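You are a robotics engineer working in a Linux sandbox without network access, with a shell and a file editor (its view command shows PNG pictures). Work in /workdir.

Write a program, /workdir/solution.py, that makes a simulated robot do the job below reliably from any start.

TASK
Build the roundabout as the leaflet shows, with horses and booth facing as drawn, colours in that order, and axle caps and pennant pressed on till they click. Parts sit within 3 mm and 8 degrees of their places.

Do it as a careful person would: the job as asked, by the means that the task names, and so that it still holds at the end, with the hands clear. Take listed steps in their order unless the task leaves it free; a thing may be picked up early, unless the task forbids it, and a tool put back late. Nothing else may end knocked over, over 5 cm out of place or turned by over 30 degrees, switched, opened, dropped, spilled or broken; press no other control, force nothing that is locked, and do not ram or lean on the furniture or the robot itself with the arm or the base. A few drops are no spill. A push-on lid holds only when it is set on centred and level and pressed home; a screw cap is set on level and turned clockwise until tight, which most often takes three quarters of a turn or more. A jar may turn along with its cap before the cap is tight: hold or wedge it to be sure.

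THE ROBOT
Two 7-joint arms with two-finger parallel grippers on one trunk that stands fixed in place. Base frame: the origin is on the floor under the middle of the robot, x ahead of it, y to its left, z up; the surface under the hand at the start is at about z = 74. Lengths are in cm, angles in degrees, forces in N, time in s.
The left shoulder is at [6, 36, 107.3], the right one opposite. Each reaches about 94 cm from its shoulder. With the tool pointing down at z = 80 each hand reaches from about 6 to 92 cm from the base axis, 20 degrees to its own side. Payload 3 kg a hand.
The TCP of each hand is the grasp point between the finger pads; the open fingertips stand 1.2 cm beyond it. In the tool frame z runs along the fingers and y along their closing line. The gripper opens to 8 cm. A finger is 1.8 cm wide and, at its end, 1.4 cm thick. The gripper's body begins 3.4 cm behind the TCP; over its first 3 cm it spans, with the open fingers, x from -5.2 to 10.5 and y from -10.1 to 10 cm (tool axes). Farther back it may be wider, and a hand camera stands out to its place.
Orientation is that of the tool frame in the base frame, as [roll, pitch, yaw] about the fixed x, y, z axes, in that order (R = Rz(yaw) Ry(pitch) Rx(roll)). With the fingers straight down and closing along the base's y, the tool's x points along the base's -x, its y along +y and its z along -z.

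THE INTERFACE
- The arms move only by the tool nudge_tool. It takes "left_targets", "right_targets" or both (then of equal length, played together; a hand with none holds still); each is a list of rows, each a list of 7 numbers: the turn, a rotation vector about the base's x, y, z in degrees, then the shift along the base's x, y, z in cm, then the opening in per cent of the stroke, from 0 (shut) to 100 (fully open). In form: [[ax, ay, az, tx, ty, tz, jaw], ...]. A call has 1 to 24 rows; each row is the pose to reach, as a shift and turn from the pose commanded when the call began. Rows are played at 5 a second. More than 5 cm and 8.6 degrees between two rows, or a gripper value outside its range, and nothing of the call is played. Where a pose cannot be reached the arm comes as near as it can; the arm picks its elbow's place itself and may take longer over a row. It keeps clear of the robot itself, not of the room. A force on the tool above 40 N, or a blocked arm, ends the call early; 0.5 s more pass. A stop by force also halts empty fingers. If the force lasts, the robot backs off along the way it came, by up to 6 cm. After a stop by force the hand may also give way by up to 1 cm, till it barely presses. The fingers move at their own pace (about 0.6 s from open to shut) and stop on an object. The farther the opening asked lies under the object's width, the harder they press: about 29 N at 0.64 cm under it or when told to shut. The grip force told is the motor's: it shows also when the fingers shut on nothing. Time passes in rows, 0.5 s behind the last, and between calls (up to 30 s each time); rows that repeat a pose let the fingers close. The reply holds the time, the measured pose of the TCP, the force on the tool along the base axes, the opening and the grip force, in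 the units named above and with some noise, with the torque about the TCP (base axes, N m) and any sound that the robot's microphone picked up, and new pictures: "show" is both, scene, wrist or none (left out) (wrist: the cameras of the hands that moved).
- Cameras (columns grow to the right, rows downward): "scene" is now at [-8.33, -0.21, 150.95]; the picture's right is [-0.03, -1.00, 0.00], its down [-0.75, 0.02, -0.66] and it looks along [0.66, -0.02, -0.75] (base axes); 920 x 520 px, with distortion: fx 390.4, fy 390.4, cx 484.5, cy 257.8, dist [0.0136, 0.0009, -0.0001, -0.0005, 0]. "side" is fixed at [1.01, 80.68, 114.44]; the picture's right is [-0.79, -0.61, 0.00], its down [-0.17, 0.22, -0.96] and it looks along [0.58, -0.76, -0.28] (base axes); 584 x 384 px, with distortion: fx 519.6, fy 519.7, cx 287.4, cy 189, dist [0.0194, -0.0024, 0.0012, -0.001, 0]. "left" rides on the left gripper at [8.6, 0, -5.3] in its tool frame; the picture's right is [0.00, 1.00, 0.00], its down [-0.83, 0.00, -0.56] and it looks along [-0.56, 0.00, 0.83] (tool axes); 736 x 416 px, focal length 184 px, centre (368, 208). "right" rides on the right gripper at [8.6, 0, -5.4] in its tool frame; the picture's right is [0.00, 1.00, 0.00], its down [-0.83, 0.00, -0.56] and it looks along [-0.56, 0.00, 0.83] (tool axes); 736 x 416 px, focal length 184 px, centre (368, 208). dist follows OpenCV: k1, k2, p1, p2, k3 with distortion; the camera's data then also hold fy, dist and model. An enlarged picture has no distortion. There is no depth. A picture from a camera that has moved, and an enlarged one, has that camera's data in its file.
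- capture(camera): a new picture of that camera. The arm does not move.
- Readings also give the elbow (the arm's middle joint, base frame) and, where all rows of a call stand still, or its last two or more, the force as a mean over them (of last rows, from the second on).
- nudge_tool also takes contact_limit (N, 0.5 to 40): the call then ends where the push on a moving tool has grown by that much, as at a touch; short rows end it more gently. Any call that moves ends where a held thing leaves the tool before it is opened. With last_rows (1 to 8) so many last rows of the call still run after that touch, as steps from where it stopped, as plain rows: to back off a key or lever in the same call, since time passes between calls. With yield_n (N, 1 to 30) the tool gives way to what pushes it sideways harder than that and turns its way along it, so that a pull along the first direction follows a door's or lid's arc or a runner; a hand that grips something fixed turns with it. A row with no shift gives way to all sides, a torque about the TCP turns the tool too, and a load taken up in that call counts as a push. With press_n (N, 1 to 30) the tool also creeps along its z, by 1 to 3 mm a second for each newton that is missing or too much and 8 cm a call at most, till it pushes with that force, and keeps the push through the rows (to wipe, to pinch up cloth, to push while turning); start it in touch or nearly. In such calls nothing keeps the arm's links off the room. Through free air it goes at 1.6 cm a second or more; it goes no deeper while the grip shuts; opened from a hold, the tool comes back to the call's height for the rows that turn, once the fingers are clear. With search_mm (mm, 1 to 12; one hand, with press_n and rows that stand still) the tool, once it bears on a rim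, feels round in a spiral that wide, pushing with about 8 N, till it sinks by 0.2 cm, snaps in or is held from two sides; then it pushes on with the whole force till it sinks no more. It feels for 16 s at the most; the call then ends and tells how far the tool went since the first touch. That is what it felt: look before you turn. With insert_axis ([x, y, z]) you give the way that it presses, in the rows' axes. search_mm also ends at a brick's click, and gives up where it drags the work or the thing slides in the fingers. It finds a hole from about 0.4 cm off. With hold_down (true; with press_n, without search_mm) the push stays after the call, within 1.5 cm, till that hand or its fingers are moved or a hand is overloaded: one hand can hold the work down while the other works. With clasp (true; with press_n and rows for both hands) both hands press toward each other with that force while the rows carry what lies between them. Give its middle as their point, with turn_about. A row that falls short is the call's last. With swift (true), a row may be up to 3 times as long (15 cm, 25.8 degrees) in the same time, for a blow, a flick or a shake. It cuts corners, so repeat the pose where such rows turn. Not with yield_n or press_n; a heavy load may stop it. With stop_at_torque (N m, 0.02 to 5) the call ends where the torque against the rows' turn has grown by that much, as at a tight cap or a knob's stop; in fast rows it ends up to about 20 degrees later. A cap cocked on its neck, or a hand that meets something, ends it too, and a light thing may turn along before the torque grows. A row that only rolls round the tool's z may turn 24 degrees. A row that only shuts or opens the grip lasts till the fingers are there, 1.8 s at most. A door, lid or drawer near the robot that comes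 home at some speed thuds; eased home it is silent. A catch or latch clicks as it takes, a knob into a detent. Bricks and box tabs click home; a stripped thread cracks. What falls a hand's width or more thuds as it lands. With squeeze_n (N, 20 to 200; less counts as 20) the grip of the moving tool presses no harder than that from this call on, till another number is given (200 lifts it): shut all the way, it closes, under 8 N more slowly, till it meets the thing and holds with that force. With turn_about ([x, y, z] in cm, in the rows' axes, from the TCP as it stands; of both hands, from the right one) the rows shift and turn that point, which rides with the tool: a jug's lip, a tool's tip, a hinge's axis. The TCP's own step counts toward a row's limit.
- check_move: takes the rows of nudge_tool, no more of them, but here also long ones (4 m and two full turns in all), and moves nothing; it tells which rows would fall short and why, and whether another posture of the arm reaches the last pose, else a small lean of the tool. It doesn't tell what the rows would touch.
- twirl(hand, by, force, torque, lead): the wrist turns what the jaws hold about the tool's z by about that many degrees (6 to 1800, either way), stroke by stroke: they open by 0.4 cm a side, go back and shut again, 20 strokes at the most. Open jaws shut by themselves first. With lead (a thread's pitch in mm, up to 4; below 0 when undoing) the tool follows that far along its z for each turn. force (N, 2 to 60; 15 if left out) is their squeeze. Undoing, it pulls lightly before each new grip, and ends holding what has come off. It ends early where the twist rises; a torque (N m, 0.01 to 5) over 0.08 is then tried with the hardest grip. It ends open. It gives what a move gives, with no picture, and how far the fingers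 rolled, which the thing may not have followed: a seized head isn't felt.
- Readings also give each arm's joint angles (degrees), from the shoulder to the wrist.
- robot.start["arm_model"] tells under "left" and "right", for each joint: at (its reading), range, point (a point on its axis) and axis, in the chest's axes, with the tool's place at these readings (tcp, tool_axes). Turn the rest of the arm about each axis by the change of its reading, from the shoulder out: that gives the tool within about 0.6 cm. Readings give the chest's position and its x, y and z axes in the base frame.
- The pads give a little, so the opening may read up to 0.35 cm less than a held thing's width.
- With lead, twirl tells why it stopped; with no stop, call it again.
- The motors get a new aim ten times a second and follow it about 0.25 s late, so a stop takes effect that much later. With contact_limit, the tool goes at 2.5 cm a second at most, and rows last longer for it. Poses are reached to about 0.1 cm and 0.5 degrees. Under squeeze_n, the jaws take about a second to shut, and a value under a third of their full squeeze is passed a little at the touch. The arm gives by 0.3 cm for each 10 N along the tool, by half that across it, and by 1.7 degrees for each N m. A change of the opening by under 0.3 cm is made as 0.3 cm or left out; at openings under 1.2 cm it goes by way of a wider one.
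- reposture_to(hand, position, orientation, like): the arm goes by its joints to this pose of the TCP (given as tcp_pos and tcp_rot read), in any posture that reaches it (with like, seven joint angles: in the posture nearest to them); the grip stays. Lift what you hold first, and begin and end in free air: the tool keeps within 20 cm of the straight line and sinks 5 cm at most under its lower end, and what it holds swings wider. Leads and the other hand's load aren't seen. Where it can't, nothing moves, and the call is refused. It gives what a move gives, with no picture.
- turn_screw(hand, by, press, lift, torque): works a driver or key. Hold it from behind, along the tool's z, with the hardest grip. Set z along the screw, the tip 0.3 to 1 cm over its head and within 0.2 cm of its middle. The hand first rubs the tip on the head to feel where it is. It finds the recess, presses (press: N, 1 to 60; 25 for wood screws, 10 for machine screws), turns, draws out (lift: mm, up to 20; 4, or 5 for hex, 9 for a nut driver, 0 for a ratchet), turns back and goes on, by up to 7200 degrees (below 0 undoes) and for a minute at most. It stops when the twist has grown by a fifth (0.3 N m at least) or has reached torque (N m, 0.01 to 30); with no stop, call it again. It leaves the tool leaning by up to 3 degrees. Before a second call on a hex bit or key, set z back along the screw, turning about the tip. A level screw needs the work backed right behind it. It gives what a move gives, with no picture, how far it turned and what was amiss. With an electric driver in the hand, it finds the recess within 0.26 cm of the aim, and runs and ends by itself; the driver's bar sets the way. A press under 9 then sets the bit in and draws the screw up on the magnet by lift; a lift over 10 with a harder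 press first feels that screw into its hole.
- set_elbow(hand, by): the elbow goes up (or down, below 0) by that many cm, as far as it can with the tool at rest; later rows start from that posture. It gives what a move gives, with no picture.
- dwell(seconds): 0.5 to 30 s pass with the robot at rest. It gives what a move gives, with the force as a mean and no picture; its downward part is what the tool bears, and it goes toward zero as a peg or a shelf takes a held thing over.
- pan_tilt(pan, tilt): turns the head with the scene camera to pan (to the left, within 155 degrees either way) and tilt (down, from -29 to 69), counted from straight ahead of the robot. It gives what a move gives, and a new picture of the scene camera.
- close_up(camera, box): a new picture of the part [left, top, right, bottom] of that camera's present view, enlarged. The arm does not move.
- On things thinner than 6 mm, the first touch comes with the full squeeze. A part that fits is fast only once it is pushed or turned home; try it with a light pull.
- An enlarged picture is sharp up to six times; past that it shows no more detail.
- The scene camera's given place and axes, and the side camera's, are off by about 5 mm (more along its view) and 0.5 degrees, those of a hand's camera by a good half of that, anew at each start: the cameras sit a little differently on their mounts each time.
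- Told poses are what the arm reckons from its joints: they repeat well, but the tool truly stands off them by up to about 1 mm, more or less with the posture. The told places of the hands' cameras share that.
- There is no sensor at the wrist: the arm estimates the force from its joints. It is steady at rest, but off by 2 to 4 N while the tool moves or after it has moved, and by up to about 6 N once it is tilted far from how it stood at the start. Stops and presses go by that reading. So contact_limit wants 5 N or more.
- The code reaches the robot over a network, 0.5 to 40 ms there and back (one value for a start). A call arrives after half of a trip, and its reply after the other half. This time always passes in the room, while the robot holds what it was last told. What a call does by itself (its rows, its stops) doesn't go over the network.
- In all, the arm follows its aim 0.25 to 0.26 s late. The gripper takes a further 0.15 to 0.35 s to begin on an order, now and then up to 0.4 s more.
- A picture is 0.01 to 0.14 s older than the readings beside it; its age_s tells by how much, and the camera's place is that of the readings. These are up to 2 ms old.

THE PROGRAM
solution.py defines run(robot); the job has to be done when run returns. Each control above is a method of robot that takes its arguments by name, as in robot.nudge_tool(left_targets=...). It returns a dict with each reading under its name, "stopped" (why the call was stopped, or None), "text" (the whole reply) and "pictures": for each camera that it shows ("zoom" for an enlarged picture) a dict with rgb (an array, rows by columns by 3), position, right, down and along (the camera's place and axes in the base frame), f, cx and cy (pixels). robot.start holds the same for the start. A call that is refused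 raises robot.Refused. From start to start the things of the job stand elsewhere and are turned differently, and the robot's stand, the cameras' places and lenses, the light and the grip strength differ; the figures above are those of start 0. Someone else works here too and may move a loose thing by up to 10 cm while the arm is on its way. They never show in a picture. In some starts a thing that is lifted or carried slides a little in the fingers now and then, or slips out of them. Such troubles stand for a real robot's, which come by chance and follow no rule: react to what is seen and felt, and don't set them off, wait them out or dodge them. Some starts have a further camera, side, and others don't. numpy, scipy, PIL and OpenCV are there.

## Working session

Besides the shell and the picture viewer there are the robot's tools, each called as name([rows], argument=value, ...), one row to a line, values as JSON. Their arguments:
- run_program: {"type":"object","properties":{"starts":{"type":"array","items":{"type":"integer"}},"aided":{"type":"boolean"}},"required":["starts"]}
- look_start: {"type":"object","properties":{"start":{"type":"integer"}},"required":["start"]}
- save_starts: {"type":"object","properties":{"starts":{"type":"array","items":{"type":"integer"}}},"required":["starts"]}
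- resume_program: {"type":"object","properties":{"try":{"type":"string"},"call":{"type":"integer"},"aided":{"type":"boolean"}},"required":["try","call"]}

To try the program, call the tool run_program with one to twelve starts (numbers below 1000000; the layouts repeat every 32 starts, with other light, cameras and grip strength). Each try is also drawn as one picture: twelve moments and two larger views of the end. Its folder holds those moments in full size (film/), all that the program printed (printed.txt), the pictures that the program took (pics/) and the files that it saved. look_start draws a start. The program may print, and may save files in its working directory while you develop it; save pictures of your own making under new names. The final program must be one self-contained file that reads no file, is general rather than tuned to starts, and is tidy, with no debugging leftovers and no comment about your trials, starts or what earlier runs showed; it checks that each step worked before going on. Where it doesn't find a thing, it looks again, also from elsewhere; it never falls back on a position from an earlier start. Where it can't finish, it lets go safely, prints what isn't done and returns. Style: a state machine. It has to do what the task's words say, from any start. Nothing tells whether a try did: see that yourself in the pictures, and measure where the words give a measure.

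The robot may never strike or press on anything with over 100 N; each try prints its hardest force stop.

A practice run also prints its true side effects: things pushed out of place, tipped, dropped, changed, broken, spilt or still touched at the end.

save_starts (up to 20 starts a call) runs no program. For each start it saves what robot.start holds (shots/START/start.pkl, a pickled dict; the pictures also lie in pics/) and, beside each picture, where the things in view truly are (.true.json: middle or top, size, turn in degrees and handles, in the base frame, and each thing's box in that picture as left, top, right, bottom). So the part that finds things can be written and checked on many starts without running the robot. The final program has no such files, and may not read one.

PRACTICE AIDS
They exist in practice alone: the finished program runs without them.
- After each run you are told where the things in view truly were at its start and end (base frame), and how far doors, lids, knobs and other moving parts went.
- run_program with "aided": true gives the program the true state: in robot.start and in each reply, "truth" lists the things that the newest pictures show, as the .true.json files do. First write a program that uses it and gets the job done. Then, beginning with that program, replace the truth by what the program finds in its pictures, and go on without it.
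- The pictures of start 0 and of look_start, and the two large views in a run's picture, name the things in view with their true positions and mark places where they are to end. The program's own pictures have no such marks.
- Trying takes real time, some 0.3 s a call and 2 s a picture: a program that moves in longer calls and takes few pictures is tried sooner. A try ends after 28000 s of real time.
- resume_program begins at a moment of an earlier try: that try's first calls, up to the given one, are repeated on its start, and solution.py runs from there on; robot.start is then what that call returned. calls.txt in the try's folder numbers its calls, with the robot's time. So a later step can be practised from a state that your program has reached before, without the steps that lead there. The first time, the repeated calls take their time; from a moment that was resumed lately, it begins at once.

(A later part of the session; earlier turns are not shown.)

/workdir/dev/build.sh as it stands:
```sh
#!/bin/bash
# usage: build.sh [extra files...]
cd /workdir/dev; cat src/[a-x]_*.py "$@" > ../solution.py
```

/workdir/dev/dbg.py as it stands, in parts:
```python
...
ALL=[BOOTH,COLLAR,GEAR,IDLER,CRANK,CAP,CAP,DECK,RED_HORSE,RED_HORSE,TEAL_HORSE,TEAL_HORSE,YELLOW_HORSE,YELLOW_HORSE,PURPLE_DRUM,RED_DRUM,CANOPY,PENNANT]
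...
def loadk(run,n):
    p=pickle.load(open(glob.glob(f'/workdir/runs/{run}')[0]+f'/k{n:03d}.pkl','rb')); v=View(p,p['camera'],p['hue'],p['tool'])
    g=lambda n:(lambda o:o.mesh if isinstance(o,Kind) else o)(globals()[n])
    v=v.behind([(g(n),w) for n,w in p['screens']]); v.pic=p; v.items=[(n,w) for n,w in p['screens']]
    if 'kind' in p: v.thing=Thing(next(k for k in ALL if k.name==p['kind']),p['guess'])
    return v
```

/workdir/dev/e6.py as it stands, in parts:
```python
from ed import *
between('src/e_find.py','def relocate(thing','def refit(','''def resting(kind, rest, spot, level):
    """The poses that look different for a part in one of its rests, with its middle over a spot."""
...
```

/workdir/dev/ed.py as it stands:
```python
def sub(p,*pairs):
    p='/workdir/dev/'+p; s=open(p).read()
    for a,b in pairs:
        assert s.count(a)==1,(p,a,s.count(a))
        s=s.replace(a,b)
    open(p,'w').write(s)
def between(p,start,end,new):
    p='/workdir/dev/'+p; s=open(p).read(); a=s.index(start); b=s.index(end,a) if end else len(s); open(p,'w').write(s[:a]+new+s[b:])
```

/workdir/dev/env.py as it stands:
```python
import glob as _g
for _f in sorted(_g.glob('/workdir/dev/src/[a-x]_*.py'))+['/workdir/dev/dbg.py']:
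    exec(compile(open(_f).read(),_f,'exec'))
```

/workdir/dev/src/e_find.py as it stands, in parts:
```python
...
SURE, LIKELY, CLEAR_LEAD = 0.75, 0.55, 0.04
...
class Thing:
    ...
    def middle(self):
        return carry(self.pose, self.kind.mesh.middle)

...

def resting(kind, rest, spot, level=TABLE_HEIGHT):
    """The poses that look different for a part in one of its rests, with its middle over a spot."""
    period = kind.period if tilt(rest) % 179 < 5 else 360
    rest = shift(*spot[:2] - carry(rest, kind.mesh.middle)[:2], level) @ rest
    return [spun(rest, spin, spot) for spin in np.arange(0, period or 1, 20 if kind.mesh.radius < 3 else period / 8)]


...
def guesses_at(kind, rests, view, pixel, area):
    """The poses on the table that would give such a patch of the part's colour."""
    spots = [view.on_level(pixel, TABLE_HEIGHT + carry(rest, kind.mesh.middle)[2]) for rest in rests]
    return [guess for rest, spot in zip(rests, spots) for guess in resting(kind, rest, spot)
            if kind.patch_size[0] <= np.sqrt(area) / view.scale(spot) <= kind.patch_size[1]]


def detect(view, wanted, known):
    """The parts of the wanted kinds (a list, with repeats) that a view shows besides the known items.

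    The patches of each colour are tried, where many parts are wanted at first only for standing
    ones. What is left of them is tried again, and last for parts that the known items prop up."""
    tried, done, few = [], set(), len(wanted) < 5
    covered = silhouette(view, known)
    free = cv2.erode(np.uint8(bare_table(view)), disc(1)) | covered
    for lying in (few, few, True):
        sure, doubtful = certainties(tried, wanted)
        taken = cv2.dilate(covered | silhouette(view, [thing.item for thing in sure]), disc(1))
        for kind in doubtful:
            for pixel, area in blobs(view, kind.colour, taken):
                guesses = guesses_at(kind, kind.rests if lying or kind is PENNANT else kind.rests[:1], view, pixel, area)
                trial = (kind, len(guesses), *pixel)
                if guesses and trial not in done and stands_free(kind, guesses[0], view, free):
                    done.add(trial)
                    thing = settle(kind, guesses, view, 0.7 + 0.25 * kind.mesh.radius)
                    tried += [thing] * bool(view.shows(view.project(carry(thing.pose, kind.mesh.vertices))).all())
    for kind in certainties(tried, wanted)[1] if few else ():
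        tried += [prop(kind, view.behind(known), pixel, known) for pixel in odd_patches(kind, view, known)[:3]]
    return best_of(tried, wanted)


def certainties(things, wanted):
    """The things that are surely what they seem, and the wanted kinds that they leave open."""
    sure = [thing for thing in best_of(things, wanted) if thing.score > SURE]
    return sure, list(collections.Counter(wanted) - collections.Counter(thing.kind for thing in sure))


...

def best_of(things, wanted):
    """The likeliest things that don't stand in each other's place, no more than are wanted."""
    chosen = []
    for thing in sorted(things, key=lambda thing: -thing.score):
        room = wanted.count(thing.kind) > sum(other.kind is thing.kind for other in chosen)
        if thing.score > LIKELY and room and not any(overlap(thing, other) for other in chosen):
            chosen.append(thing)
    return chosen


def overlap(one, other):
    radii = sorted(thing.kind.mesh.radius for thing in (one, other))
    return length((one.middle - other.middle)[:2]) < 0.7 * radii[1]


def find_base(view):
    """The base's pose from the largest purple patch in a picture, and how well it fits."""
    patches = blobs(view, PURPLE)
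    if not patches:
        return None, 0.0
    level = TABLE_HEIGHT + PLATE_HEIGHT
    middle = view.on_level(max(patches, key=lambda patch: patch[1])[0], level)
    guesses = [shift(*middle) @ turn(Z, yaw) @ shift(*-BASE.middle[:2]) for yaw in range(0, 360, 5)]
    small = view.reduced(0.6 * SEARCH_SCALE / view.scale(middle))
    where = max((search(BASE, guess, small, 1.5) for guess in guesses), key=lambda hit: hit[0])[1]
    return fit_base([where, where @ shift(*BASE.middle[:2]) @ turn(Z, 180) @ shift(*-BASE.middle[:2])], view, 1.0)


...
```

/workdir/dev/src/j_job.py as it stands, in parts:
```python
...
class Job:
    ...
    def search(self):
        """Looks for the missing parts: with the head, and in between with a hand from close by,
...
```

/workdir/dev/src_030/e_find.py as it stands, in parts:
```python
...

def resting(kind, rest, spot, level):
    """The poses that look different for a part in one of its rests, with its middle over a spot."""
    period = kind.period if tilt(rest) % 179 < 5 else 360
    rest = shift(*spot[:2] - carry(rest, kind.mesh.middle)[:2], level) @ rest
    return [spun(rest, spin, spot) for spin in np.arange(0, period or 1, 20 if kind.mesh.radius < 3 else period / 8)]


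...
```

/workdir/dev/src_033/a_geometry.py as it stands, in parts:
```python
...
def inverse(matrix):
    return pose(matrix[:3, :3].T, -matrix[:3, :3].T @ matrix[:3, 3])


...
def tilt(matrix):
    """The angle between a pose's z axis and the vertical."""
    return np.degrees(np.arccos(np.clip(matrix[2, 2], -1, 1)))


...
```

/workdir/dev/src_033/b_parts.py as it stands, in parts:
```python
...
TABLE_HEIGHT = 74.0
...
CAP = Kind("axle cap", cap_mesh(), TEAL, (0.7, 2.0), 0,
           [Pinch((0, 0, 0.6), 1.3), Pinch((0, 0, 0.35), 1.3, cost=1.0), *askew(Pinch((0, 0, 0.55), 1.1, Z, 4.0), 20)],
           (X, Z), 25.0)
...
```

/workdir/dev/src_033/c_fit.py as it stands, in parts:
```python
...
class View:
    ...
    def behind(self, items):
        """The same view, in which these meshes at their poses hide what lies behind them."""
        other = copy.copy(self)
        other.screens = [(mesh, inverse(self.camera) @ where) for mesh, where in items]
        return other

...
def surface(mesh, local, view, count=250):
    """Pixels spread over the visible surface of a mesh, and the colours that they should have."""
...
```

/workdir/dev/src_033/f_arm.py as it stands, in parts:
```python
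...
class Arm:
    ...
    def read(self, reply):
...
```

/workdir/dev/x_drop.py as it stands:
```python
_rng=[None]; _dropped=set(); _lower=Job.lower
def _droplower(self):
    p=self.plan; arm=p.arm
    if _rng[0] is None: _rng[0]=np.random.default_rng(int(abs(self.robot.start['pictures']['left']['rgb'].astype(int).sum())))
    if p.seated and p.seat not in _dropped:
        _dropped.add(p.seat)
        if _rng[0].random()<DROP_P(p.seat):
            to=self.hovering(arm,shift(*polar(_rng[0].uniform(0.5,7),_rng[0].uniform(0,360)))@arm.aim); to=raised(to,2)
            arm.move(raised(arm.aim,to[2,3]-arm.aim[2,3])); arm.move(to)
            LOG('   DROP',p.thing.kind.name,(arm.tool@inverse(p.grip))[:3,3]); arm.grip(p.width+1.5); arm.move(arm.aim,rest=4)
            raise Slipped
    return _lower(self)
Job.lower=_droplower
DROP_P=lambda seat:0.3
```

```bash
cd /workdir/dev && python brief.py '034*' | grep -v TRUTH | cut -c1-200 | head -150
```

```text
== 034_start33
   #1 detect 18/18 [('pennant', 0.74, [67.3, -9.6], 90)]
  [35] rehearse->CHOOSE ['pennant'] (14.9s)
  [35] choose->APPROACH pennant right table c6.4 w1.4 pick [65.98 -9.88 75.35] y-6 l0 place [40.33 -0.4 75.39] y144 l0 (0.7s)
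[56] >> pay booth right seat c0.0 w2.0 pick [ 77.58 -20.6 76.32] y165 l-10 place [69.13 -0.38 78.31] y90 l-10 (0.4s)
   #6 relocate pay booth 0.86 moved [ 0.09 0.13 -0. 0. 0. 9.3 ] at [ 77.62 -20.46 74. ] yaw -6.0 tilt 0.0 UNFACED
   #7 relocate pay booth 0.87 moved [ -0.08 -0.06 -0. 0. 0. 179.75] at [ 77.54 -20.52 73.99] yaw 173.8 tilt 0.0
  [65] approach->CHOOSE (1.4s)
[248] >> deck left seat c0.7 w2.2 pick [73.69 28.71 75.8 ] y-136 l-46 place [64.77 7.64 81. ] y-90 l-46 (0.7s)
   #49 seat [-0.02 0.03 -0. -0.01 -0.01 -0.01] 0.49
[299] >> red horse right seat c1.1 w1.05 pick [ 69. -19.39 76.83] y-65 l-38 place [60.16 8.2 82.32] y90 l-38 (0.4s)
   call 312 reposture_to REFUSED it found no way there; nothing moved right [60. 8. 95.]
  [353] choose->APPROACH yellow horse left table c11.7 w3.35 pick [79.55 11.97 77.06] y-34 l10 place [49.96 1.02 77.1 ] y150 l10 (0.9s)
  [533] choose->APPROACH pennant right table c12.6 w1.4 pick [39.56 -1.01 75.68] y115 l-46 place [48.29 -0.84 75.6 ] y109 l31 (0.6s)
[555] >> pennant left seat c1.1 w1.4 pick [47.85 -0.16 75.35] y-167 l0 place [64.79 7.93 89.6 ] y-75 l0 (0.4s)
  [581] choose->INSPECT (0.0s)
  elbow-wall 14.879999999999995 cpu 93.487331293
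  snaps 3
== 034_start36
  [40] rehearse->CHOOSE ['pennant'] (16.3s)
  [40] choose->APPROACH pennant right table c7.0 w1.4 pick [ 86.74 -21.56 75.56] y-170 l-20 place [ 40.69 -12.82 75.6 ] y40 l-20 (0.5s)
   #3 refit pennant 0.84 moved [-0.12 0.02 -0.03 9.5 2.86 -0.18] at [ 86.12 -21.62 76.59] yaw 99.5 tilt 90.7
  [51] carry->CARRY (0.6s)
[64] >> pay booth right seat c0.0 w2.8 pick [ 57.55 -14.19 76.31] y173 l-10 place [69.13 -0.28 78.31] y0 l-10 (0.4s)
  [73] approach->CHOOSE (1.5s)
[73] >> pay booth right seat c0.0 w2.8 pick [ 57.51 -14.32 76.31] y173 l-10 place [69.13 -0.28 78.31] y0 l-10 (0.4s)
   #10 refit pay booth 0.81 moved [ 0.52 -0.04 -0.3 -1.42 -9.52 -0.2 ] at [ 57.99 -14.18 75.66] yaw 82.2 tilt 9.7
  [83] carry->CARRY (0.6s)
   #12 refit pay booth 0.56 moved [ 0.54 -0.01 0.11 -0.07 -11.09 0.04] at [69.74 -0.3 77.51] yaw -89.7 tilt 11.0
  [91] carry->CARRY (1.2s)
   #13 refit pay booth 0.64 moved [-0.19 -0. -0.33 0.01 16.88 -0.35] at [69.56 -0.3 77.19] yaw -90.0 tilt 5.9
  [92] carry->CARRY (2.1s)
   #14 refit pay booth 0.77 moved [ 0.14 0. 0.21 0. -5.5 0.31] at [69.69 -0.3 77.39] yaw -89.7 tilt 0.5
  [93] carry->CARRY (1.2s)
[132] >> large gear left seat c2.0 w1.8 pick [53.47 28.38 76.1 ] y49 l-46 place [64.57 7.78 79.02] y-120 l-46 (1.0s)
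   #29 refit large gear 0.72 moved [-0.01 -0.03 -0.37 -0.19 0.46 -2.96] at [64.71 7.95 89.11] yaw -153.0 tilt 0.7
  [148] carry->CARRY (2.5s)
[268] >> deck left seat c0.7 w2.2 pick [74.21 30.68 75.81] y110 l-46 place [64.98 8.11 81. ] y30 l-46 (0.7s)
   #61 seat [ 0.01 -0.02 0. -0. 0. 0.03] 0.58
  [343] choose->APPROACH yellow horse left table c6.5 w1.05 pick [74.57 1.36 76.85] y0 l0 place [47.91 13.95 76.89] y30 l0 (2.3s)
  [391] choose->APPROACH yellow horse right table c11.7 w3.35 pick [79.62 1.8 77.07] y173 l-20 place [ 51.03 -10.02 77.11] y-30 l-20 (0.9s)
[549] >> canopy right seat c0.5 w1.8 pick [ 74.29 -35.14 77. ] y46 l0 place [64.72 8. 88.6 ] y135 l0 (0.6s)
   call 561: stopped (right hand): the held thing left the tool; the commanded pose {'heard': 'thud', 'stopped (right hand)': 'the held thing left the tool; the commanded pose is now the measured one'
  [561] recover->SEARCH (0.0s)
   #119 detect 1/1 [('canopy', 0.91, [74.0, -15.1], 0)]
  [600] choose->APPROACH pennant left table c13.3 w1.4 pick [ 39.84 -12.96 75.64] y-110 l-46 place [48.32 14.84 75.6 ] y-111 l31 (0.6s)
   #128 relocate pennant 0.84 moved [ 0.11 -0.19 -0. 0. 0. -16.21] at [48.23 14.04 74. ] yaw -45.8 tilt 0.0
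[624] >> pennant left seat c1.1 w1.4 pick [48.23 14.04 75.35] y-46 l0 place [64.76 7.95 89.6 ] y-90 l0 (0.3s)
  [648] choose->INSPECT (0.0s)
  elbow-wall 14.989999999999995 cpu 119.01946189
  snaps 3
== 034_start39
   #1 detect 18/18 [('pennant', 0.75, [53.7, 9.1], 90), ('red drum', 0.7, [90.6, -25.9], 0)]
  [35] rehearse->CHOOSE ['pennant'] (14.2s)
  [35] choose->APPROACH pennant right table c12.9 w1.4 pick [53.19 10.37 75.62] y90 l31 place [ 45.34 -22.87 75.58] y-69 l-46 (0.3s)
  [83] choose->APPROACH thrust collar left table c16.1 w1.8 pick [79.14 7.33 75.48] y60 l-10 place [48. 14. 75.52] y60 l-10 (0.5s)
[264] >> deck left seat c0.5 w2.2 pick [76.68 25.09 75.83] y-96 l-38 place [69.84 8.08 81.03] y30 l-38 (0.7s)
   call 277 reposture_to REFUSED it found no way there; nothing moved left [70. 8. 98.]
[397] >> teal horse right seat c1.0 w1.05 pick [ 57.48 -17.44 76.8 ] y-22 l-46 place [71.87 12.01 82.22] y150 l-46 (1.4s)
   call 411 reposture_to REFUSED it found no way there; nothing moved right [72. 12. 97.]
[427] >> teal horse right seat c9.0 w1.05 SKEW-32 pick [82.45 -2.66 77.33] y69 l37 place [67.23 4.12 82.75] y-30 l37 (1.0s)
   call 448: stop 9 (right hand): the force on the tool changed by as muc {} [([67.2, 4.2, 83.37], [-0.4, -0.9, 1.0])]
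  [449] lower->CARRY open 0.96 F [-0.4 -1. -0.7] off [ 0.07 -0.03 1.15] (0.0s)
  [455] lower->CARRY open 0.96 F [ 0.1 -1.1 0.2] off [-0.02 -0.04 0.72] (0.0s)
[547] >> pennant right seat c1.3 w1.4 pick [ 44.94 -22.14 75.35] y-38 l0 place [69.72 7.98 89.6 ] y60 l0 (0.3s)
  [573] choose->INSPECT (0.0s)
  elbow-wall 11.409999999999997 cpu 98.431015115
  snaps 3
== 034_start42
   call 34 reposture_to REFUSED it found no way there; nothing moved right [68. 3. 94.]
   call 37 reposture_to REFUSED it found no way there; nothing moved right [68. 3. 94.]
   call 43 reposture_to REFUSED it found no way there; nothing moved right [68. 3. 94.]
   call 47 reposture_to REFUSED it found no way there; nothing moved right [68. 3. 94.]
   #1 detect 18/18 [('pennant', 0.72, [82.1, -9.0], 90)]
  [48] rehearse->CHOOSE ['idler gear', 'teal horse', 'pennant'] (12.1s)
  [48] choose->EXAMINE (0.5s)
  [48] examine->SEARCH (1.5s)
   #2 detect 0/0 []
  [55] choose->CHOOSE (10.3s)
  [55] choose->SHIFT_MODEL (0.0s)
  [55] shift_model->CHOOSE (0.1s)
  [55] choose->APPROACH pennant right table c13.6 w1.4 pick [83.31 -8.32 75.63] y10 l31 place [ 45.67 -26.13 75.58] y111 l-46 (0.2s)
   #6 relocate pennant 0.87 moved [ 0.17 -0.01 -0. 0. 0. -8.64] at [ 46.13 -26.9 74. ] yaw -8.2 tilt 0.0
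  [76] choose->SHIFT_MODEL (0.0s)
  [91] shift_model->CHOOSE (16.8s)
  [91] choose->SHIFT_MODEL (0.0s)
  [91] shift_model->CHOOSE (0.0s)
  [91] choose->APPROACH idler gear left table c8.7 w1.3 pick [87.24 5.42 75.89] y155 l-38 place [48.09 14.03 75.93] y15 l-38 (0.6s)
  [116] choose->SHIFT_MODEL (0.0s)
  [129] shift_model->CHOOSE (16.8s)
  [129] choose->SHIFT_MODEL (0.0s)
  [129] shift_model->CHOOSE (0.0s)
  [129] choose->APPROACH teal horse right table c11.5 w1.05 SKEW-18 pick [86.47 -1.41 76.83] y42 l37 place [ 44.14 -19.23 76.87] y120 l37 (0.5s)
[152] >> pay booth right seat c0.8 w2.0 pick [56.63 -6.15 76.3 ] y-178 l-29 place [79.18 -0.32 78.3 ] y-91 l-29 (0.4s)
  [161] approach->CHOOSE (1.4s)
[161] >> pay booth right seat c0.8 w2.0 pick [56.61 -6.18 76.3 ] y-175 l-29 place [79.18 -0.32 78.3 ] y-91 l-29 (0.4s)
   call 174 reposture_to REFUSED it found no way there; nothing moved right [79. -0. 90.]
[191] >> thrust collar left seat c6.3 w1.8 pick [54.3 0.69 75.62] y75 l-46 place [74.79 8.04 79.02] y-121 l-46 (0.4s)
   #26 seat [ 0. -0.17 -0.05 -0.01 0.01 0.16] 0.85
  [327] choose->APPROACH axle cap left table c10.9 w1.3 pick [90.98 17.08 75.69] y165 l-38 place [48.03 0.09 75.73] y75 l-38 (0.7s)
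   call 343 reposture_to REFUSED it found no way there; nothing moved left [74. 6. 94.]
[386] >> deck left seat c0.7 w2.2 pick [80.21 31.07 75.8 ] y-122 l-46 place [74.72 8.1 81. ] y-166 l-46 (0.7s)
   #64 seat [ 0.01 -0.03 -0. 0.01 0.01 -0. ] 0.45
[412] >> red horse left seat c2.5 w1.05 pick [62.64 -1.76 76.83] y144 l-38 place [79.56 8.13 82.23] y89 l-38 (0.7s)
   call 426 reposture_to REFUSED it found no way there; nothing moved left [80. 8. 97.]
[654] >> pennant left seat c2.2 w1.4 pick [ 46.13 -26.9 75.35] y20 l0 place [74.93 8.14 89.6 ] y-61 l0 (0.3s)
  [681] choose->INSPECT (0.0s)
  elbow-wall 12.679999999999993 cpu 140.82918762
  snaps 3
== 034_start45
   #1 detect 18/18 [('axle cap', 0.74, [91.2, -30.6], 0)]
  [37] rehearse->CHOOSE ['axle cap', 'pennant'] (12.8s)
  [37] choose->EXAMINE (0.4s)
   #2 relocate axle cap 0.05 moved [0.89 2.36 0. 0. 0. 0.03] at [ 92.09 -28.28 74. ] yaw 0.0 tilt 0.0
  [42] examine->SEARCH (1.7s)
   # prop axle cap 0.71 middle [ 57.68 -13.82 74.36] tilt 178 (1s)
   #3 detect 1/1 [('axle cap', 0.72, [57.5, -13.8], 180)]
  [51] choose->APPROACH pennant left table c11.7 w1.4 pick [63.74 -6.42 75.6 ] y-165 l-46 place [40.88 19.86 75.6 ] y171 l31 (0.3s)
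   #7 relocate pennant 0.87 moved [ -0.07 -0.13 -0. 0. 0. -14.36] at [40.18 19.86 74. ] yaw -133.7 tilt 0.0
[73] >> pay booth right seat c0.0 w2.0 pick [ 73.96 -21.79 76.32] y5 l-10 place [69.11 -0.35 78.31] y90 l-10 (0.4s)
  [85] approach->CHOOSE (1.5s)
[134] >> large gear left seat c2.0 w1.8 pick [52.74 21.63 76.1 ] y-157 l-46 place [64.55 7.89 79.02] y-150 l-46 (1.1s)
   call 155: stop 24 (left hand): the force on the tool changed by as muc {} [([64.58, 7.94, 79.73], [-1.4, 0.3, 1.3])]
  [240] choose->APPROACH axle cap right table c37.1 w1.3 pick [ 57.7 -13.95 75.65] y-45 l-46 place [46.06 -1.24 75.6 ] y105 l31 (0.9s)
   #41 relocate axle cap 0.93 moved [ 0.12 0.04 -1.1 0.86 179.85 -0.24] at [ 57.65 -13.74 74. ] yaw -0.5 tilt 0.0 UNFACED
  [251] approach->CHOOSE (1.5s)
  [402] choose->APPROACH teal horse right table c7.8 w1.05 pick [ 89.7 -29.46 76.85] y37 l31 place [ 48. -14.22 76.89] y90 l31 (1.6s)
  [449] choose->APPROACH teal horse right table c11.7 w3.35 pick [79.75 3.5 77.05] y168 l-29 place [ 48. -14.11 77.09] y-90 l-29 (0.8s)
[576] >> pennant left seat c1.6 w1.4 pick [40.18 19.86 75.35] y-87 l0 place [64.82 8. 89.6 ] y-45 l0 (0.3s)
  [584] approach->APPROACH pennant left seat c1.6 w1.4 pick [40.09 19.92 75.34] y-108 l0 place [64.82 8. 89.6 ] y-60 l0 (0.9s)
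  [608] choose->INSPECT (0.0s)
  elbow-wall 14.289999999999992 cpu 94.494504738
  snaps 3
== 034_start51
   #1 detect 18/18 [('axle cap', 0.68, [49.0, -11.6], 0)]
  [37] rehearse->CHOOSE ['axle cap', 'pennant'] (11.9s)
  [37] choose->EXAMINE (0.4s)
   #2 relocate axle cap 0.35 moved [-1.54 0.54 -0. 0. 0. -0.14] at [ 47.49 -11.01 74. ] yaw -0.1 tilt 0.0
  [41] examine->SEARCH (1.8s)
   # prop axle cap 0.70 middle [75.03 8.95 74.64] tilt 88 (1s)
   #3 detect 1/1 [('axle cap', 0.7, [75.0, 8.9], 88, 'propped')]
  [50] choose->APPROACH pennant right table c12.6 w1.4 pick [ 53.45 -19.85 75.76] y-33 l-46 place [39.39 -3. 75.6 ] y111 l31 (0.2s)
[72] >> pay booth right seat c0.0 w2.0 pick [ 78.13 -11.28 76.31] y147 l-10 place [69.07 -0.27 78.31] y90 l-10 (0.3s)
  [81] approach->CHOOSE (1.4s)
[215] >> axle cap left seat c1.8 w1.3 pick [77.8 13.78 75.53] y30 l-10 place [64.68 2.51 79.45] y-105 l-10 (1.3s)
  [243] choose->EXAMINE (0.9s)
   #47 prop axle cap 0.82 middle [75.2 9.01 74.53] tilt 0 (1s)
  [248] examine->CHOOSE (2.6s)
[248] >> axle cap left seat c2.1 w1.3 pick [75.2 9.01 75.38] y176 l0 place [64.72 -0.44 79.32] y-105 l-0 (0.5s)
   #48 prop axle cap 0.81 middle [75.19 9.01 74.52] tilt 0 (1s)
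```

```bash
cd /workdir/dev && python brief.py '034_start5*' '034_start6*' | cut -c1-200 | head -120
```

```text
== 034_start51
   #1 detect 18/18 [('axle cap', 0.68, [49.0, -11.6], 0)]
  [37] rehearse->CHOOSE ['axle cap', 'pennant'] (11.9s)
  [37] choose->EXAMINE (0.4s)
   #2 relocate axle cap 0.35 moved [-1.54 0.54 -0. 0. 0. -0.14] at [ 47.49 -11.01 74. ] yaw -0.1 tilt 0.0
  [41] examine->SEARCH (1.8s)
   # prop axle cap 0.70 middle [75.03 8.95 74.64] tilt 88 (1s)
   #3 detect 1/1 [('axle cap', 0.7, [75.0, 8.9], 88, 'propped')]
  [50] choose->APPROACH pennant right table c12.6 w1.4 pick [ 53.45 -19.85 75.76] y-33 l-46 place [39.39 -3. 75.6 ] y111 l31 (0.2s)
[72] >> pay booth right seat c0.0 w2.0 pick [ 78.13 -11.28 76.31] y147 l-10 place [69.07 -0.27 78.31] y90 l-10 (0.3s)
  [81] approach->CHOOSE (1.4s)
[215] >> axle cap left seat c1.8 w1.3 pick [77.8 13.78 75.53] y30 l-10 place [64.68 2.51 79.45] y-105 l-10 (1.3s)
  [243] choose->EXAMINE (0.9s)
   #47 prop axle cap 0.82 middle [75.2 9.01 74.53] tilt 0 (1s)
  [248] examine->CHOOSE (2.6s)
[248] >> axle cap left seat c2.1 w1.3 pick [75.2 9.01 75.38] y176 l0 place [64.72 -0.44 79.32] y-105 l-0 (0.5s)
   #48 prop axle cap 0.81 middle [75.19 9.01 74.52] tilt 0 (1s)
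[272] >> deck left seat c0.7 w2.2 pick [73.7 26.36 75.81] y-142 l-46 place [64.65 7.93 81. ] y-120 l-46 (0.7s)
   #56 seat [-0.01 0.01 -0. -0. -0. 0. ] 0.43
[298] >> red horse right seat c1.4 w1.05 pick [50.81 -0.29 76.8 ] y144 l-46 place [69.36 7.79 82.2 ] y-90 l-46 (0.7s)
   call 310: stop 4 (right hand): the held thing left the tool; the comma {} [([50.77, -0.38, 94.52], [-0.1, -3.2, -1.5])]
  [310] recover->SEARCH (0.0s)
   TRUTH call 311: red horse at [53.5 1.1 74.6] unknown
   #60 detect 1/1 [('red horse', 0.83, [53.4, 1.2], 94)]
  [344] choose->APPROACH red horse left table c22.4 w3.35 pick [53.92 1.65 75.4 ] y42 l0 place [49.14 0.35 75.43] y-78 l0 (1.8s)
[367] >> red horse left seat c12.4 w3.35 pick [47.4 13.43 75.67] y-139 l-46 place [59.02 8.18 82.14] y-0 l49 (1.4s)
   call 379 reposture_to REFUSED it found no way there; nothing moved left [59. 8. 94.]
   #73 refit red horse 0.84 moved [ 0.41 0.04 0.11 0.89 -5.34 -0.72] at [60.51 8.18 80.69] yaw -91.3 tilt 5.6
  [387] carry->CARRY (1.8s)
[400] >> yellow horse left seat c1.2 w1.05 pick [64.65 -6.47 76.85] y-103 l-29 place [66.77 3.88 82.29] y-151 l-29 (0.7s)
   #84 seat [ 0.02 0.16 0.02 0.01 -0.03 -0.1 ] 0.80
[531] >> red drum right seat c0.3 w2.4 pick [ 68.66 -13.23 75.9 ] y72 l-29 place [64.78 8.07 85.3 ] y-60 l-29 (1.3s)
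   #114 refit red drum 0.89 moved [ 0.03 -0.03 -0.16 0.65 -0. 8.65] at [64.72 8.18 89.36] yaw -81.2 tilt 0.8
  [547] carry->CARRY (2.3s)
[561] >> canopy right seat c1.1 w1.8 pick [ 77.46 -26.87 77.17] y42 l-10 place [64.77 8.18 88.77] y90 l-10 (0.6s)
   call 572: stop 4 (right hand): the held thing left the tool; the comma {'heard': 'thud'} [([77.45, -26.84, 97.05], [-1.5, -0.5, -2.0])]
  [572] recover->SEARCH (0.0s)
   TRUTH call 573: striped canopy at [ 77.4 -30.1 75.3] unknown
   #123 detect 1/1 [('canopy', 0.88, [77.4, -30.0], 0)]
[605] >> pennant left seat c1.1 w1.4 pick [38.89 -2.21 75.35] y-158 l0 place [64.73 8.16 89.6 ] y-60 l0 (0.3s)
  [631] choose->INSPECT (0.0s)
  elbow-wall 14.989999999999995 cpu 113.886842732
  snaps 3
== 034_start58
   #1 detect 18/18 [('pennant', 0.75, [86.3, -26.2], 90)]
  [37] rehearse->CHOOSE ['axle cap', 'red horse', 'pennant'] (13.4s)
  [37] choose->APPROACH axle cap right table c8.2 w1.3 pick [81.07 3.49 75.63] y180 l-29 place [ 47. -13.96 75.67] y90 l-29 (0.6s)
  [60] choose->APPROACH red horse left table c17.8 w1.05 SKEW32 pick [84.55 6.83 76.8 ] y133 l-46 place [41.14 16. 76.84] y0 l-46 (0.3s)
   #7 refit red horse 0.65 moved [-0.29 0.29 -0.64 2.84 2.1 -0.18] at [84.29 7.01 81.9 ] yaw 133.4 tilt 3.7
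  [73] carry->CARRY (0.9s)
   #8 refit red horse 0.77 moved [-0.71 0.77 0.11 12.52 12.09 0.07] at [83.58 7.78 82.01] yaw 133.5 tilt 21.1
  [74] carry->CARRY (1.0s)
   TRUTH call 88: red horse at [40.7 15.7 75.9] unknown
   #11 relocate red horse 0.88 moved [-1.08 -0.34 -0. 0. 0. -0.33] at [40.59 15.76 74. ] yaw 13.1 tilt 0.0
  [88] choose->APPROACH pennant right table c7.5 w1.4 pick [ 85.33 -25.22 75.56] y113 l-20 place [40.93 -0. 75.6 ] y-67 l-20 (0.5s)
[137] >> thrust collar left seat c6.2 w1.8 pick [69.81 20.3 75.62] y75 l-46 place [69.6 7.83 78.97] y-105 l-46 (0.3s)
   call 152 reposture_to REFUSED it found no way there; nothing moved left [70. 8. 98.]
[297] >> deck left seat c0.5 w2.2 pick [77.56 31.45 75.84] y-139 l-38 place [69.78 8.18 81.03] y30 l-38 (0.7s)
   call 312 reposture_to REFUSED it found no way there; nothing moved left [ 70. 8. 100.]
[352] >> red horse right seat c5.3 w3.35 pick [79.43 -6.64 77.05] y-88 l-29 place [64.93 8.06 82.5 ] y-180 l-29 (0.3s)
   call 365 reposture_to REFUSED it found no way there; nothing moved right [73. 0. 96.]
[463] >> teal horse left seat c0.9 w1.05 pick [48.18 7.12 76.83] y-161 l-38 place [67.17 4.24 82.26] y150 l-38 (0.4s)
   call 476 reposture_to REFUSED it found no way there; nothing moved left [67. 4. 91.]
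  [569] choose->APPROACH pennant right table c12.9 w1.4 pick [40.9 0.2 75.62] y113 l-46 place [48.31 -0.84 75.6 ] y110 l31 (0.6s)
[591] >> pennant left seat c1.1 w1.4 pick [47.93 -0.05 75.35] y-158 l0 place [69.65 8.12 89.6 ] y-60 l0 (0.4s)
  [617] choose->INSPECT (0.0s)
  elbow-wall 11.599999999999994 cpu 84.824929085
  snaps 3
== 034_start63
  [37] rehearse->CHOOSE ['pennant'] (11.2s)
  [37] choose->APPROACH pennant right table c13.2 w1.4 pick [ 67.44 -22.74 75.63] y28 l31 place [42.08 -8.86 75.58] y171 l-46 (0.2s)
   #3 refit pennant 0.77 moved [ 0.25 0.07 -0.05 2.2 -1.65 -0.05] at [ 68.08 -22.6 76.63] yaw -64.8 tilt 91.1
  [47] carry->CARRY (0.9s)
[60] >> pay booth right seat c0.0 w2.8 pick [60.11 -7.96 76.31] y-12 l-10 place [69.07 -0.3 78.31] y-0 l-10 (0.3s)
  [69] approach->CHOOSE (1.6s)
[146] >> idler gear right seat c1.8 w1.3 pick [ 73.78 -25.28 75.73] y109 l-10 place [64.77 2.46 78.53] y-60 l-10 (0.5s)
   TRUTH call 150: idler gear at [ 78.8 -20.5 74.5] unknown
   TRUTH call 151: idler gear at [ 80.2 -19.1 74.5] unknown
   #25 relocate idler gear 0.18 moved [-0.35 -0.52 -0. 0. 0. -0.85] at [ 73.43 -25.8 74. ] yaw 78.0 tilt 0.0
  [153] approach->SEARCH (0.5s)
   #26 detect 1/1 [('idler gear', 0.77, [79.3, -18.9], 180)]
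  [162] choose->APPROACH idler gear right table c37.4 w3.64 pick [ 79.25 -19.11 75.66] y-95 l-46 place [ 47.17 -18.17 76.22] y135 l31 (1.0s)
   #27 relocate idler gear 0.88 moved [ 0.91 -0.21 -1.1 150.43 -98.74 0.37] at [ 80.19 -19.08 74. ] yaw 73.5 tilt 0.0 UNFACED
  [172] approach->CHOOSE (1.6s)
[279] >> deck left seat c0.4 w2.2 pick [66.02 29. 75.83] y85 l-38 place [64.83 8.14 81.03] y30 l-38 (0.9s)
   call 292: stop 4 (left hand): the held thing left the tool; the comman {} [([66.05, 29.1, 93.22], [-0.5, -1.5, -0.5])]
  [292] recover->SEARCH (0.0s)
   TRUTH call 293: roundabout deck at [66.1 28.8 75. ] unknown
   #53 detect 1/1 [('deck', 0.9, [66.1, 28.8], 0)]
[404] >> yellow horse left seat c3.5 w1.05 pick [55.37 -5.44 77.33] y-50 l31 place [62.53 12.16 82.78] y-150 l31 (0.3s)
   call 416: stop 3 (left hand): the held thing left the tool; the comman {} [([55.28, -5.38, 79.68], [-0.7, -0.7, -1.5])]
  [416] recover->SEARCH (0.0s)
   TRUTH call 417: yellow horse at [55.9 -6.3 75.9] unknown
   #78 detect 1/1 [('yellow horse', 0.82, [55.9, -6.2], 0)]
[501] >> purple drum left seat c5.8 w2.4 pick [77.17 6.81 76.12] y37 l-10 place [64.64 8.09 85.39] y-15 l-10 (0.4s)
   call 523: stop 6 (left hand): force {} [([64.7, 8.04, 85.68], [-0.4, -0.7, 0.5])]
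[578] >> pennant right seat c1.2 w1.4 pick [43.13 -8.78 75.35] y-157 l0 place [64.66 8.05 89.6 ] y120 l0 (0.4s)
  [603] choose->INSPECT (0.0s)
  elbow-wall 12.790000000000006 cpu 96.588536868
  snaps 3
```

```bash
cd /workdir/dev && grep -n "TRUTH" ../runs/034_start45/log.txt | head; sed -n 1,14p ../runs/034_start45/log.txt | cut -c1-220; ls ../runs/034_start45 | head -12
```

```text
6:   TRUTH call 38: axle cap at [ 57.7 -13.8  74.5] unknown
[11] survey->CALIBRATE  (3.5s)
   #1 detect 18/18 [('axle cap', 0.74, [91.2, -30.6], 0)]
[37] calibrate->REHEARSE [(array([ 8.76, -0.02, -5.05]), array([-0.02, -0.07, -0.08])), (array([ 8.74,  0.02, -5.11]), array([0.02, 0.07, 0.02]))] (16.2s)
[37] rehearse->CHOOSE ['axle cap', 'pennant'] (12.8s)
[37] choose->EXAMINE  (0.4s)
   TRUTH call 38: axle cap at [ 57.7 -13.8  74.5] unknown
   #2 relocate axle cap 0.05 moved [0.89 2.36 0.   0.   0.   0.03] at [ 92.09 -28.28  74.  ] yaw 0.0 tilt 0.0 
[42] examine->SEARCH  (1.7s)
   # prop axle cap 0.71 middle [ 57.68 -13.82  74.36] tilt 178 (1s)
   #3 detect 1/1 [('axle cap', 0.72, [57.5, -13.8], 180)]
[51] search->CHOOSE  (2.3s)
[51] choose->APPROACH pennant left table c11.7 w1.4 pick [63.74 -6.42 75.6 ] y-165 l-46 place [40.88 19.86 75.6 ] y171 l31 (0.3s)
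   #4 relocate pennant 0.83 moved [ 0.04  0.06 -0.   -0.57 -1.53  0.73] at [64.55 -6.15 74.69] yaw -74.0 tilt 90.6 
[56] approach->GRASP pennant left table c10.0 w1.4 pick [63.79 -6.37 75.58] y-164 l-46 place [40.89 19.84 75.6 ] y170 l31 (0.7s)
calls.txt
film
film.png
k001.pkl
k002.pkl
k003.pkl
k004.pkl
k005.pkl
k006.pkl
k007.pkl
k008.pkl
k009.pkl
```

```bash
cd /workdir/dev && cat > t54.py <<'E'
import glob,re,numpy as np
n=0
for run in sorted(glob.glob('/workdir/runs/0[23]*_start*')):
    if run.split('/')[-1][:3] in('032','033','020','021'): continue
    try: L=open(run+'/log.txt').read().split('\n')
    except Exception: continue
    n+=1; plan=None; last=''
    for i,l in enumerate(L):
        m=re.search(r'->(APPROACH|GRASP) (.*?) (left|right) (seat|table).*pick \[(.*?)\].*place \[(.*?)\]',l)
        if m: plan=(m[2],m[4],np.array(m[5].split(),float),np.array(m[6].split(),float))
        if 'recover->' in l:
            m=re.search(r'\[\(\[(.*?)\]',L[i-1]); p=np.array(m[1].split(','),float) if m else None
            f=[x for x in L[i:i+8] if 'detect' in x][:1]
            d=(np.hypot(*(p-plan[2])[:2]).round(1),np.hypot(*(p-plan[3])[:2]).round(1),p[2]) if p is not None else 'swing'
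            if d=='swing' or d[0]>1: print(run[14:],plan[:2],d,l.split()[1],f[0].split('detect')[1][:60] if f else '', plan[2][:2],plan[3][:2])
print(n)
E
python t54.py; grep -c "recover->" ../runs/0[23]*/log.txt | grep -v 032 | awk -F: '{s+=$2} END{print s}'
```

```text
022_start1 ('yellow horse', 'table') (np.float64(41.1), np.float64(0.0), np.float64(88.04)) recover->RELEASE  1/1 [('yellow horse', 0.85, [33.8, -9.4], 87)] [79.64 12.17] [40.07  1.13]
022_start6 ('axle cap', 'seat') swing recover->SEARCH  1/1 [('axle cap', 0.9, [72.8, -21.4], 180)] [ 77.19 -23.57] [69.71 -2.46]
025_start18 ('yellow horse', 'seat') swing recover->SEARCH  1/1 [('yellow horse', 0.87, [73.6, -9.8], 158)] [ 73.67 -12.55] [76.72  3.82]
028_start11 ('pennant', 'table') (np.float64(1.8), np.float64(0.0), np.float64(79.52)) recover->RELEASE  1/1 [('pennant', 0.81, [49.1, -17.2], 90)] [ 46.69 -13.97] [ 48.29 -14.85]
028_start26 ('red horse', 'seat') swing recover->SEARCH  1/1 [('red horse', 0.84, [42.6, 15.2], 86)] [42.91 17.03] [74.5   8.32]
029_start24 ('yellow horse', 'seat') swing recover->SEARCH  1/1 [('yellow horse', 0.83, [57.1, -17.0], 86)] [ 57.58 -15.57] [62.41 11.97]
030_start30 ('idler gear', 'seat') swing recover->SEARCH  1/1 [('idler gear', 0.86, [69.4, -14.2], 0)] [ 69.23 -14.11] [64.74 -2.57]
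030_start30 ('idler gear', 'seat') swing recover->CHOOSE  1/1 [('idler gear', 0.86, [69.4, -14.2], 0)] [ 69.23 -14.11] [64.74 -2.57]
030_start31 ('canopy', 'seat') swing recover->SEARCH  0/1 [] [ 67.46 -38.6 ] [64.64  8.02]
034_start36 ('canopy', 'seat') swing recover->SEARCH  1/1 [('canopy', 0.91, [74.0, -15.1], 0)] [ 74.24 -35.17] [64.72  8.  ]
53
43
```

```bash
cd /workdir/dev && python - <<'E'
from ed import *
sub('src/e_find.py',
('''def resting(kind, rest, spot, level=TABLE_HEIGHT):''','''def resting(kind, rest, spot, level):'''),
('''for guess in resting(kind, rest, spot)
''','''for guess in resting(kind, rest, spot, TABLE_HEIGHT)
'''),
('''        sure, doubtful = certainties(tried, wanted)''','''        sure, doubtful = certainties(tried, wanted, view)'''),
('''    for kind in certainties(tried, wanted)[1] if few else ():''','''    for kind in certainties(tried, wanted, view)[1] if few else ():'''),
('''    return best_of(tried, wanted)


def certainties(things, wanted):''','''    return best_of(tried, wanted, view)


def certainties(things, wanted, view):'''),
('''in best_of(things, wanted) if thing.score > SURE]''','''in best_of(things, wanted, view) if thing.score > SURE]'''),
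('''def best_of(things, wanted):
    """The likeliest things that don't stand in each other's place, no more than are wanted."""''',
'''def best_of(things, wanted, view):
    """The likeliest things that don't displace or hide each other, no more than are wanted."""'''),
('''        if thing.score > LIKELY and room and not any(overlap(thing, other) for other in chosen):
''','''        if (thing.score > LIKELY and room and not any(overlap(thing, other) for other in chosen)
                and exposure(thing, view, [other.item for other in chosen]) > 0.4):
'''),
('''def find_base(view):''','''def exposure(thing, view, screens):
    """The share of a thing that some meshes at their poses leave to be seen."""
    local = inverse(view.camera) @ thing.pose
    seen, whole = (len(surface(thing.kind.mesh, local, view.behind(items))[0]) for items in (screens, []))
    return seen / max(whole, 1)


def find_base(view):'''))
E
cat > t55.py <<'E'
from env import *
import sys,time
for run in sys.argv[1:]:
    v,k=loadk(run,1)
    names={x.name:x for x in globals().values() if isinstance(x,Kind)}
    known=[(m,v.camera@w) for m,w in v.screens]; v=v.behind([])
    t=time.time(); r=detect(v,[names[n] for n in k['wanted']],known)
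    print(run,len(r),[(t.kind.name,round(float(t.score),2),t.middle[:2].round(1).tolist(),round(tilt(t.pose))) for t in r if t.score<.76 or t.kind is CAP],round(time.time()-t))
E
cat dbg.py | head -40; python t55.py 034_start45 034_start51 034_start33
```

```text
import pickle,glob,os,sys,time,json
from PIL import Image
np.set_printoptions(precision=3,suppress=True,linewidth=170)
def overlay(view,items,scale=1,gain=1.5,flip=True,crop=None):
    im=np.clip(view.rgb.astype(np.float32)*gain,0,255).astype(np.uint8)
    im=cv2.resize(im,None,fx=scale,fy=scale,interpolation=cv2.INTER_CUBIC)
    for mesh,T in items:
        l=contour(mesh,inverse(view.camera)@T,view,4/scale)
        for p in (l.pixels+.5)*scale-.5:
            x,y=int(round(p[0])),int(round(p[1]))
            im[y:y+1,x:x+1]=(0,255,0)
    if crop is not None:
        im=im[:,max(0,im.shape[1]//2-crop*scale//2):im.shape[1]//2+crop*scale//2]
    return np.ascontiguousarray(im[::-1,::-1] if flip else im)
def sheet(ims,cols,path):
    H=max(i.shape[0] for i in ims);W=max(i.shape[1] for i in ims)
    ims=[np.pad(i,((0,H-i.shape[0]),(0,W-i.shape[1]),(0,0))) for i in ims]
    while len(ims)%cols: ims.append(ims[0]*0)
    Image.fromarray(np.vstack([np.hstack(ims[i:i+cols]) for i in range(0,len(ims),cols)])).save(path)
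def label(im,t):
    cv2.putText(im,t,(4,14),0,.45,(255,255,0),1); return im
def loadv(path,mount=None,shade=None):
    p=pickle.load(open(path,'rb'))
    cam=p['camera'] if mount is None else p['tool']@mount
    v=View(p,cam,shade,p['tool']); v.pic=p
    if shade is None: v.table_hue=v.commonest_hue()
    return v
NAMES={'idler gear':IDLER,'red crank wheel':CRANK,'roundabout deck':DECK,'purple striped drum':PURPLE_DRUM,'red striped drum':RED_DRUM,'striped canopy':CANOPY,'thrust collar':COLLAR,'large gear':GEAR,'pay booth':BOOTH,'red horse':RED_HORSE,'teal horse':TEAL_HORSE,'yellow horse':YELLOW_HORSE,'axle cap':CAP}
ALL=[BOOTH,COLLAR,GEAR,IDLER,CRANK,CAP,CAP,DECK,RED_HORSE,RED_HORSE,TEAL_HORSE,TEAL_HORSE,YELLOW_HORSE,YELLOW_HORSE,PURPLE_DRUM,RED_DRUM,CANOPY,PENNANT]
def truth(s):
    out={}
    for f in glob.glob(f'/workdir/shots/{s%32}/**/*.true.json',recursive=True):
        d=json.load(open(f))
        for t in (d if isinstance(d,list) else d.get('things',d)): out[t['name'],tuple(t['centre'])]=t
    return list(out.values())
def loadk(run,n):
    p=pickle.load(open(glob.glob(f'/workdir/runs/{run}')[0]+f'/k{n:03d}.pkl','rb')); v=View(p,p['camera'],p['hue'],p['tool'])
    g=lambda n:(lambda o:o.mesh if isinstance(o,Kind) else o)(globals()[n])
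    v=v.behind([(g(n),w) for n,w in p['screens']]); v.pic=p; v.items=[(n,w) for n,w in p['screens']]
    if 'kind' in p: v.thing=Thing(next(k for k in ALL if k.name==p['kind']),p['guess'])Traceback (most recent call last):
  File "/workdir/dev/t55.py", line 4, in <module>
    v,k=loadk(run,1)
    ^^^
TypeError: cannot unpack non-iterable View object
```

```bash
cd /workdir/dev && cat > t55.py <<'E'
from env import *
import sys,time
for run in sys.argv[1:]:
    v=loadk(run,1); k=v.pic
    names={x.name:x for x in ALL}
    known=[(m,v.camera@w) for m,w in v.screens]; v=v.behind([])
    t=time.time(); r=detect(v,[names[n] for n in k['wanted']],known)
    print(run,len(r),[(t.kind.name,round(float(t.score),2),t.middle[:2].round(1).tolist(),round(tilt(t.pose))) for t in r if t.score<.76 or t.kind is CAP],round(time.time()-t))
E
python t55.py 034_start45 034_start51 034_start33 034_start39 034_start42
```

```text
034_start45 18 [('axle cap', 0.82, [74.7, 1.1], 0), ('axle cap', 0.74, [57.6, -13.7], 90)] 11
034_start51 17 [('axle cap', 0.83, [77.8, 13.8], 0)] 11
034_start33 18 [('axle cap', 0.82, [59.2, 21.9], 0), ('axle cap', 0.8, [64.8, -28.4], 0), ('idler gear', 0.76, [69.4, -35.3], 0), ('pennant', 0.74, [67.3, -9.6], 90)] 11
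034_start39 18 [('axle cap', 0.82, [81.4, 12.2], 0), ('axle cap', 0.81, [81.5, -26.5], 0), ('pennant', 0.75, [53.7, 9.1], 90), ('red drum', 0.7, [90.6, -25.9], 0)] 13
034_start42 18 [('axle cap', 0.84, [91.1, 17.1], 0), ('axle cap', 0.83, [60.3, -27.0], 0), ('pennant', 0.72, [82.1, -9.0], 90)] 10
```

```bash
cd /workdir/dev && sed -i 's/^DROP_P=.*/DROP_P=lambda seat:0.3*(SEATS.index(seat)>=9)/' x_drop.py && ./build.sh x_dev.py x_drop.py
```

```text
(no output)
```

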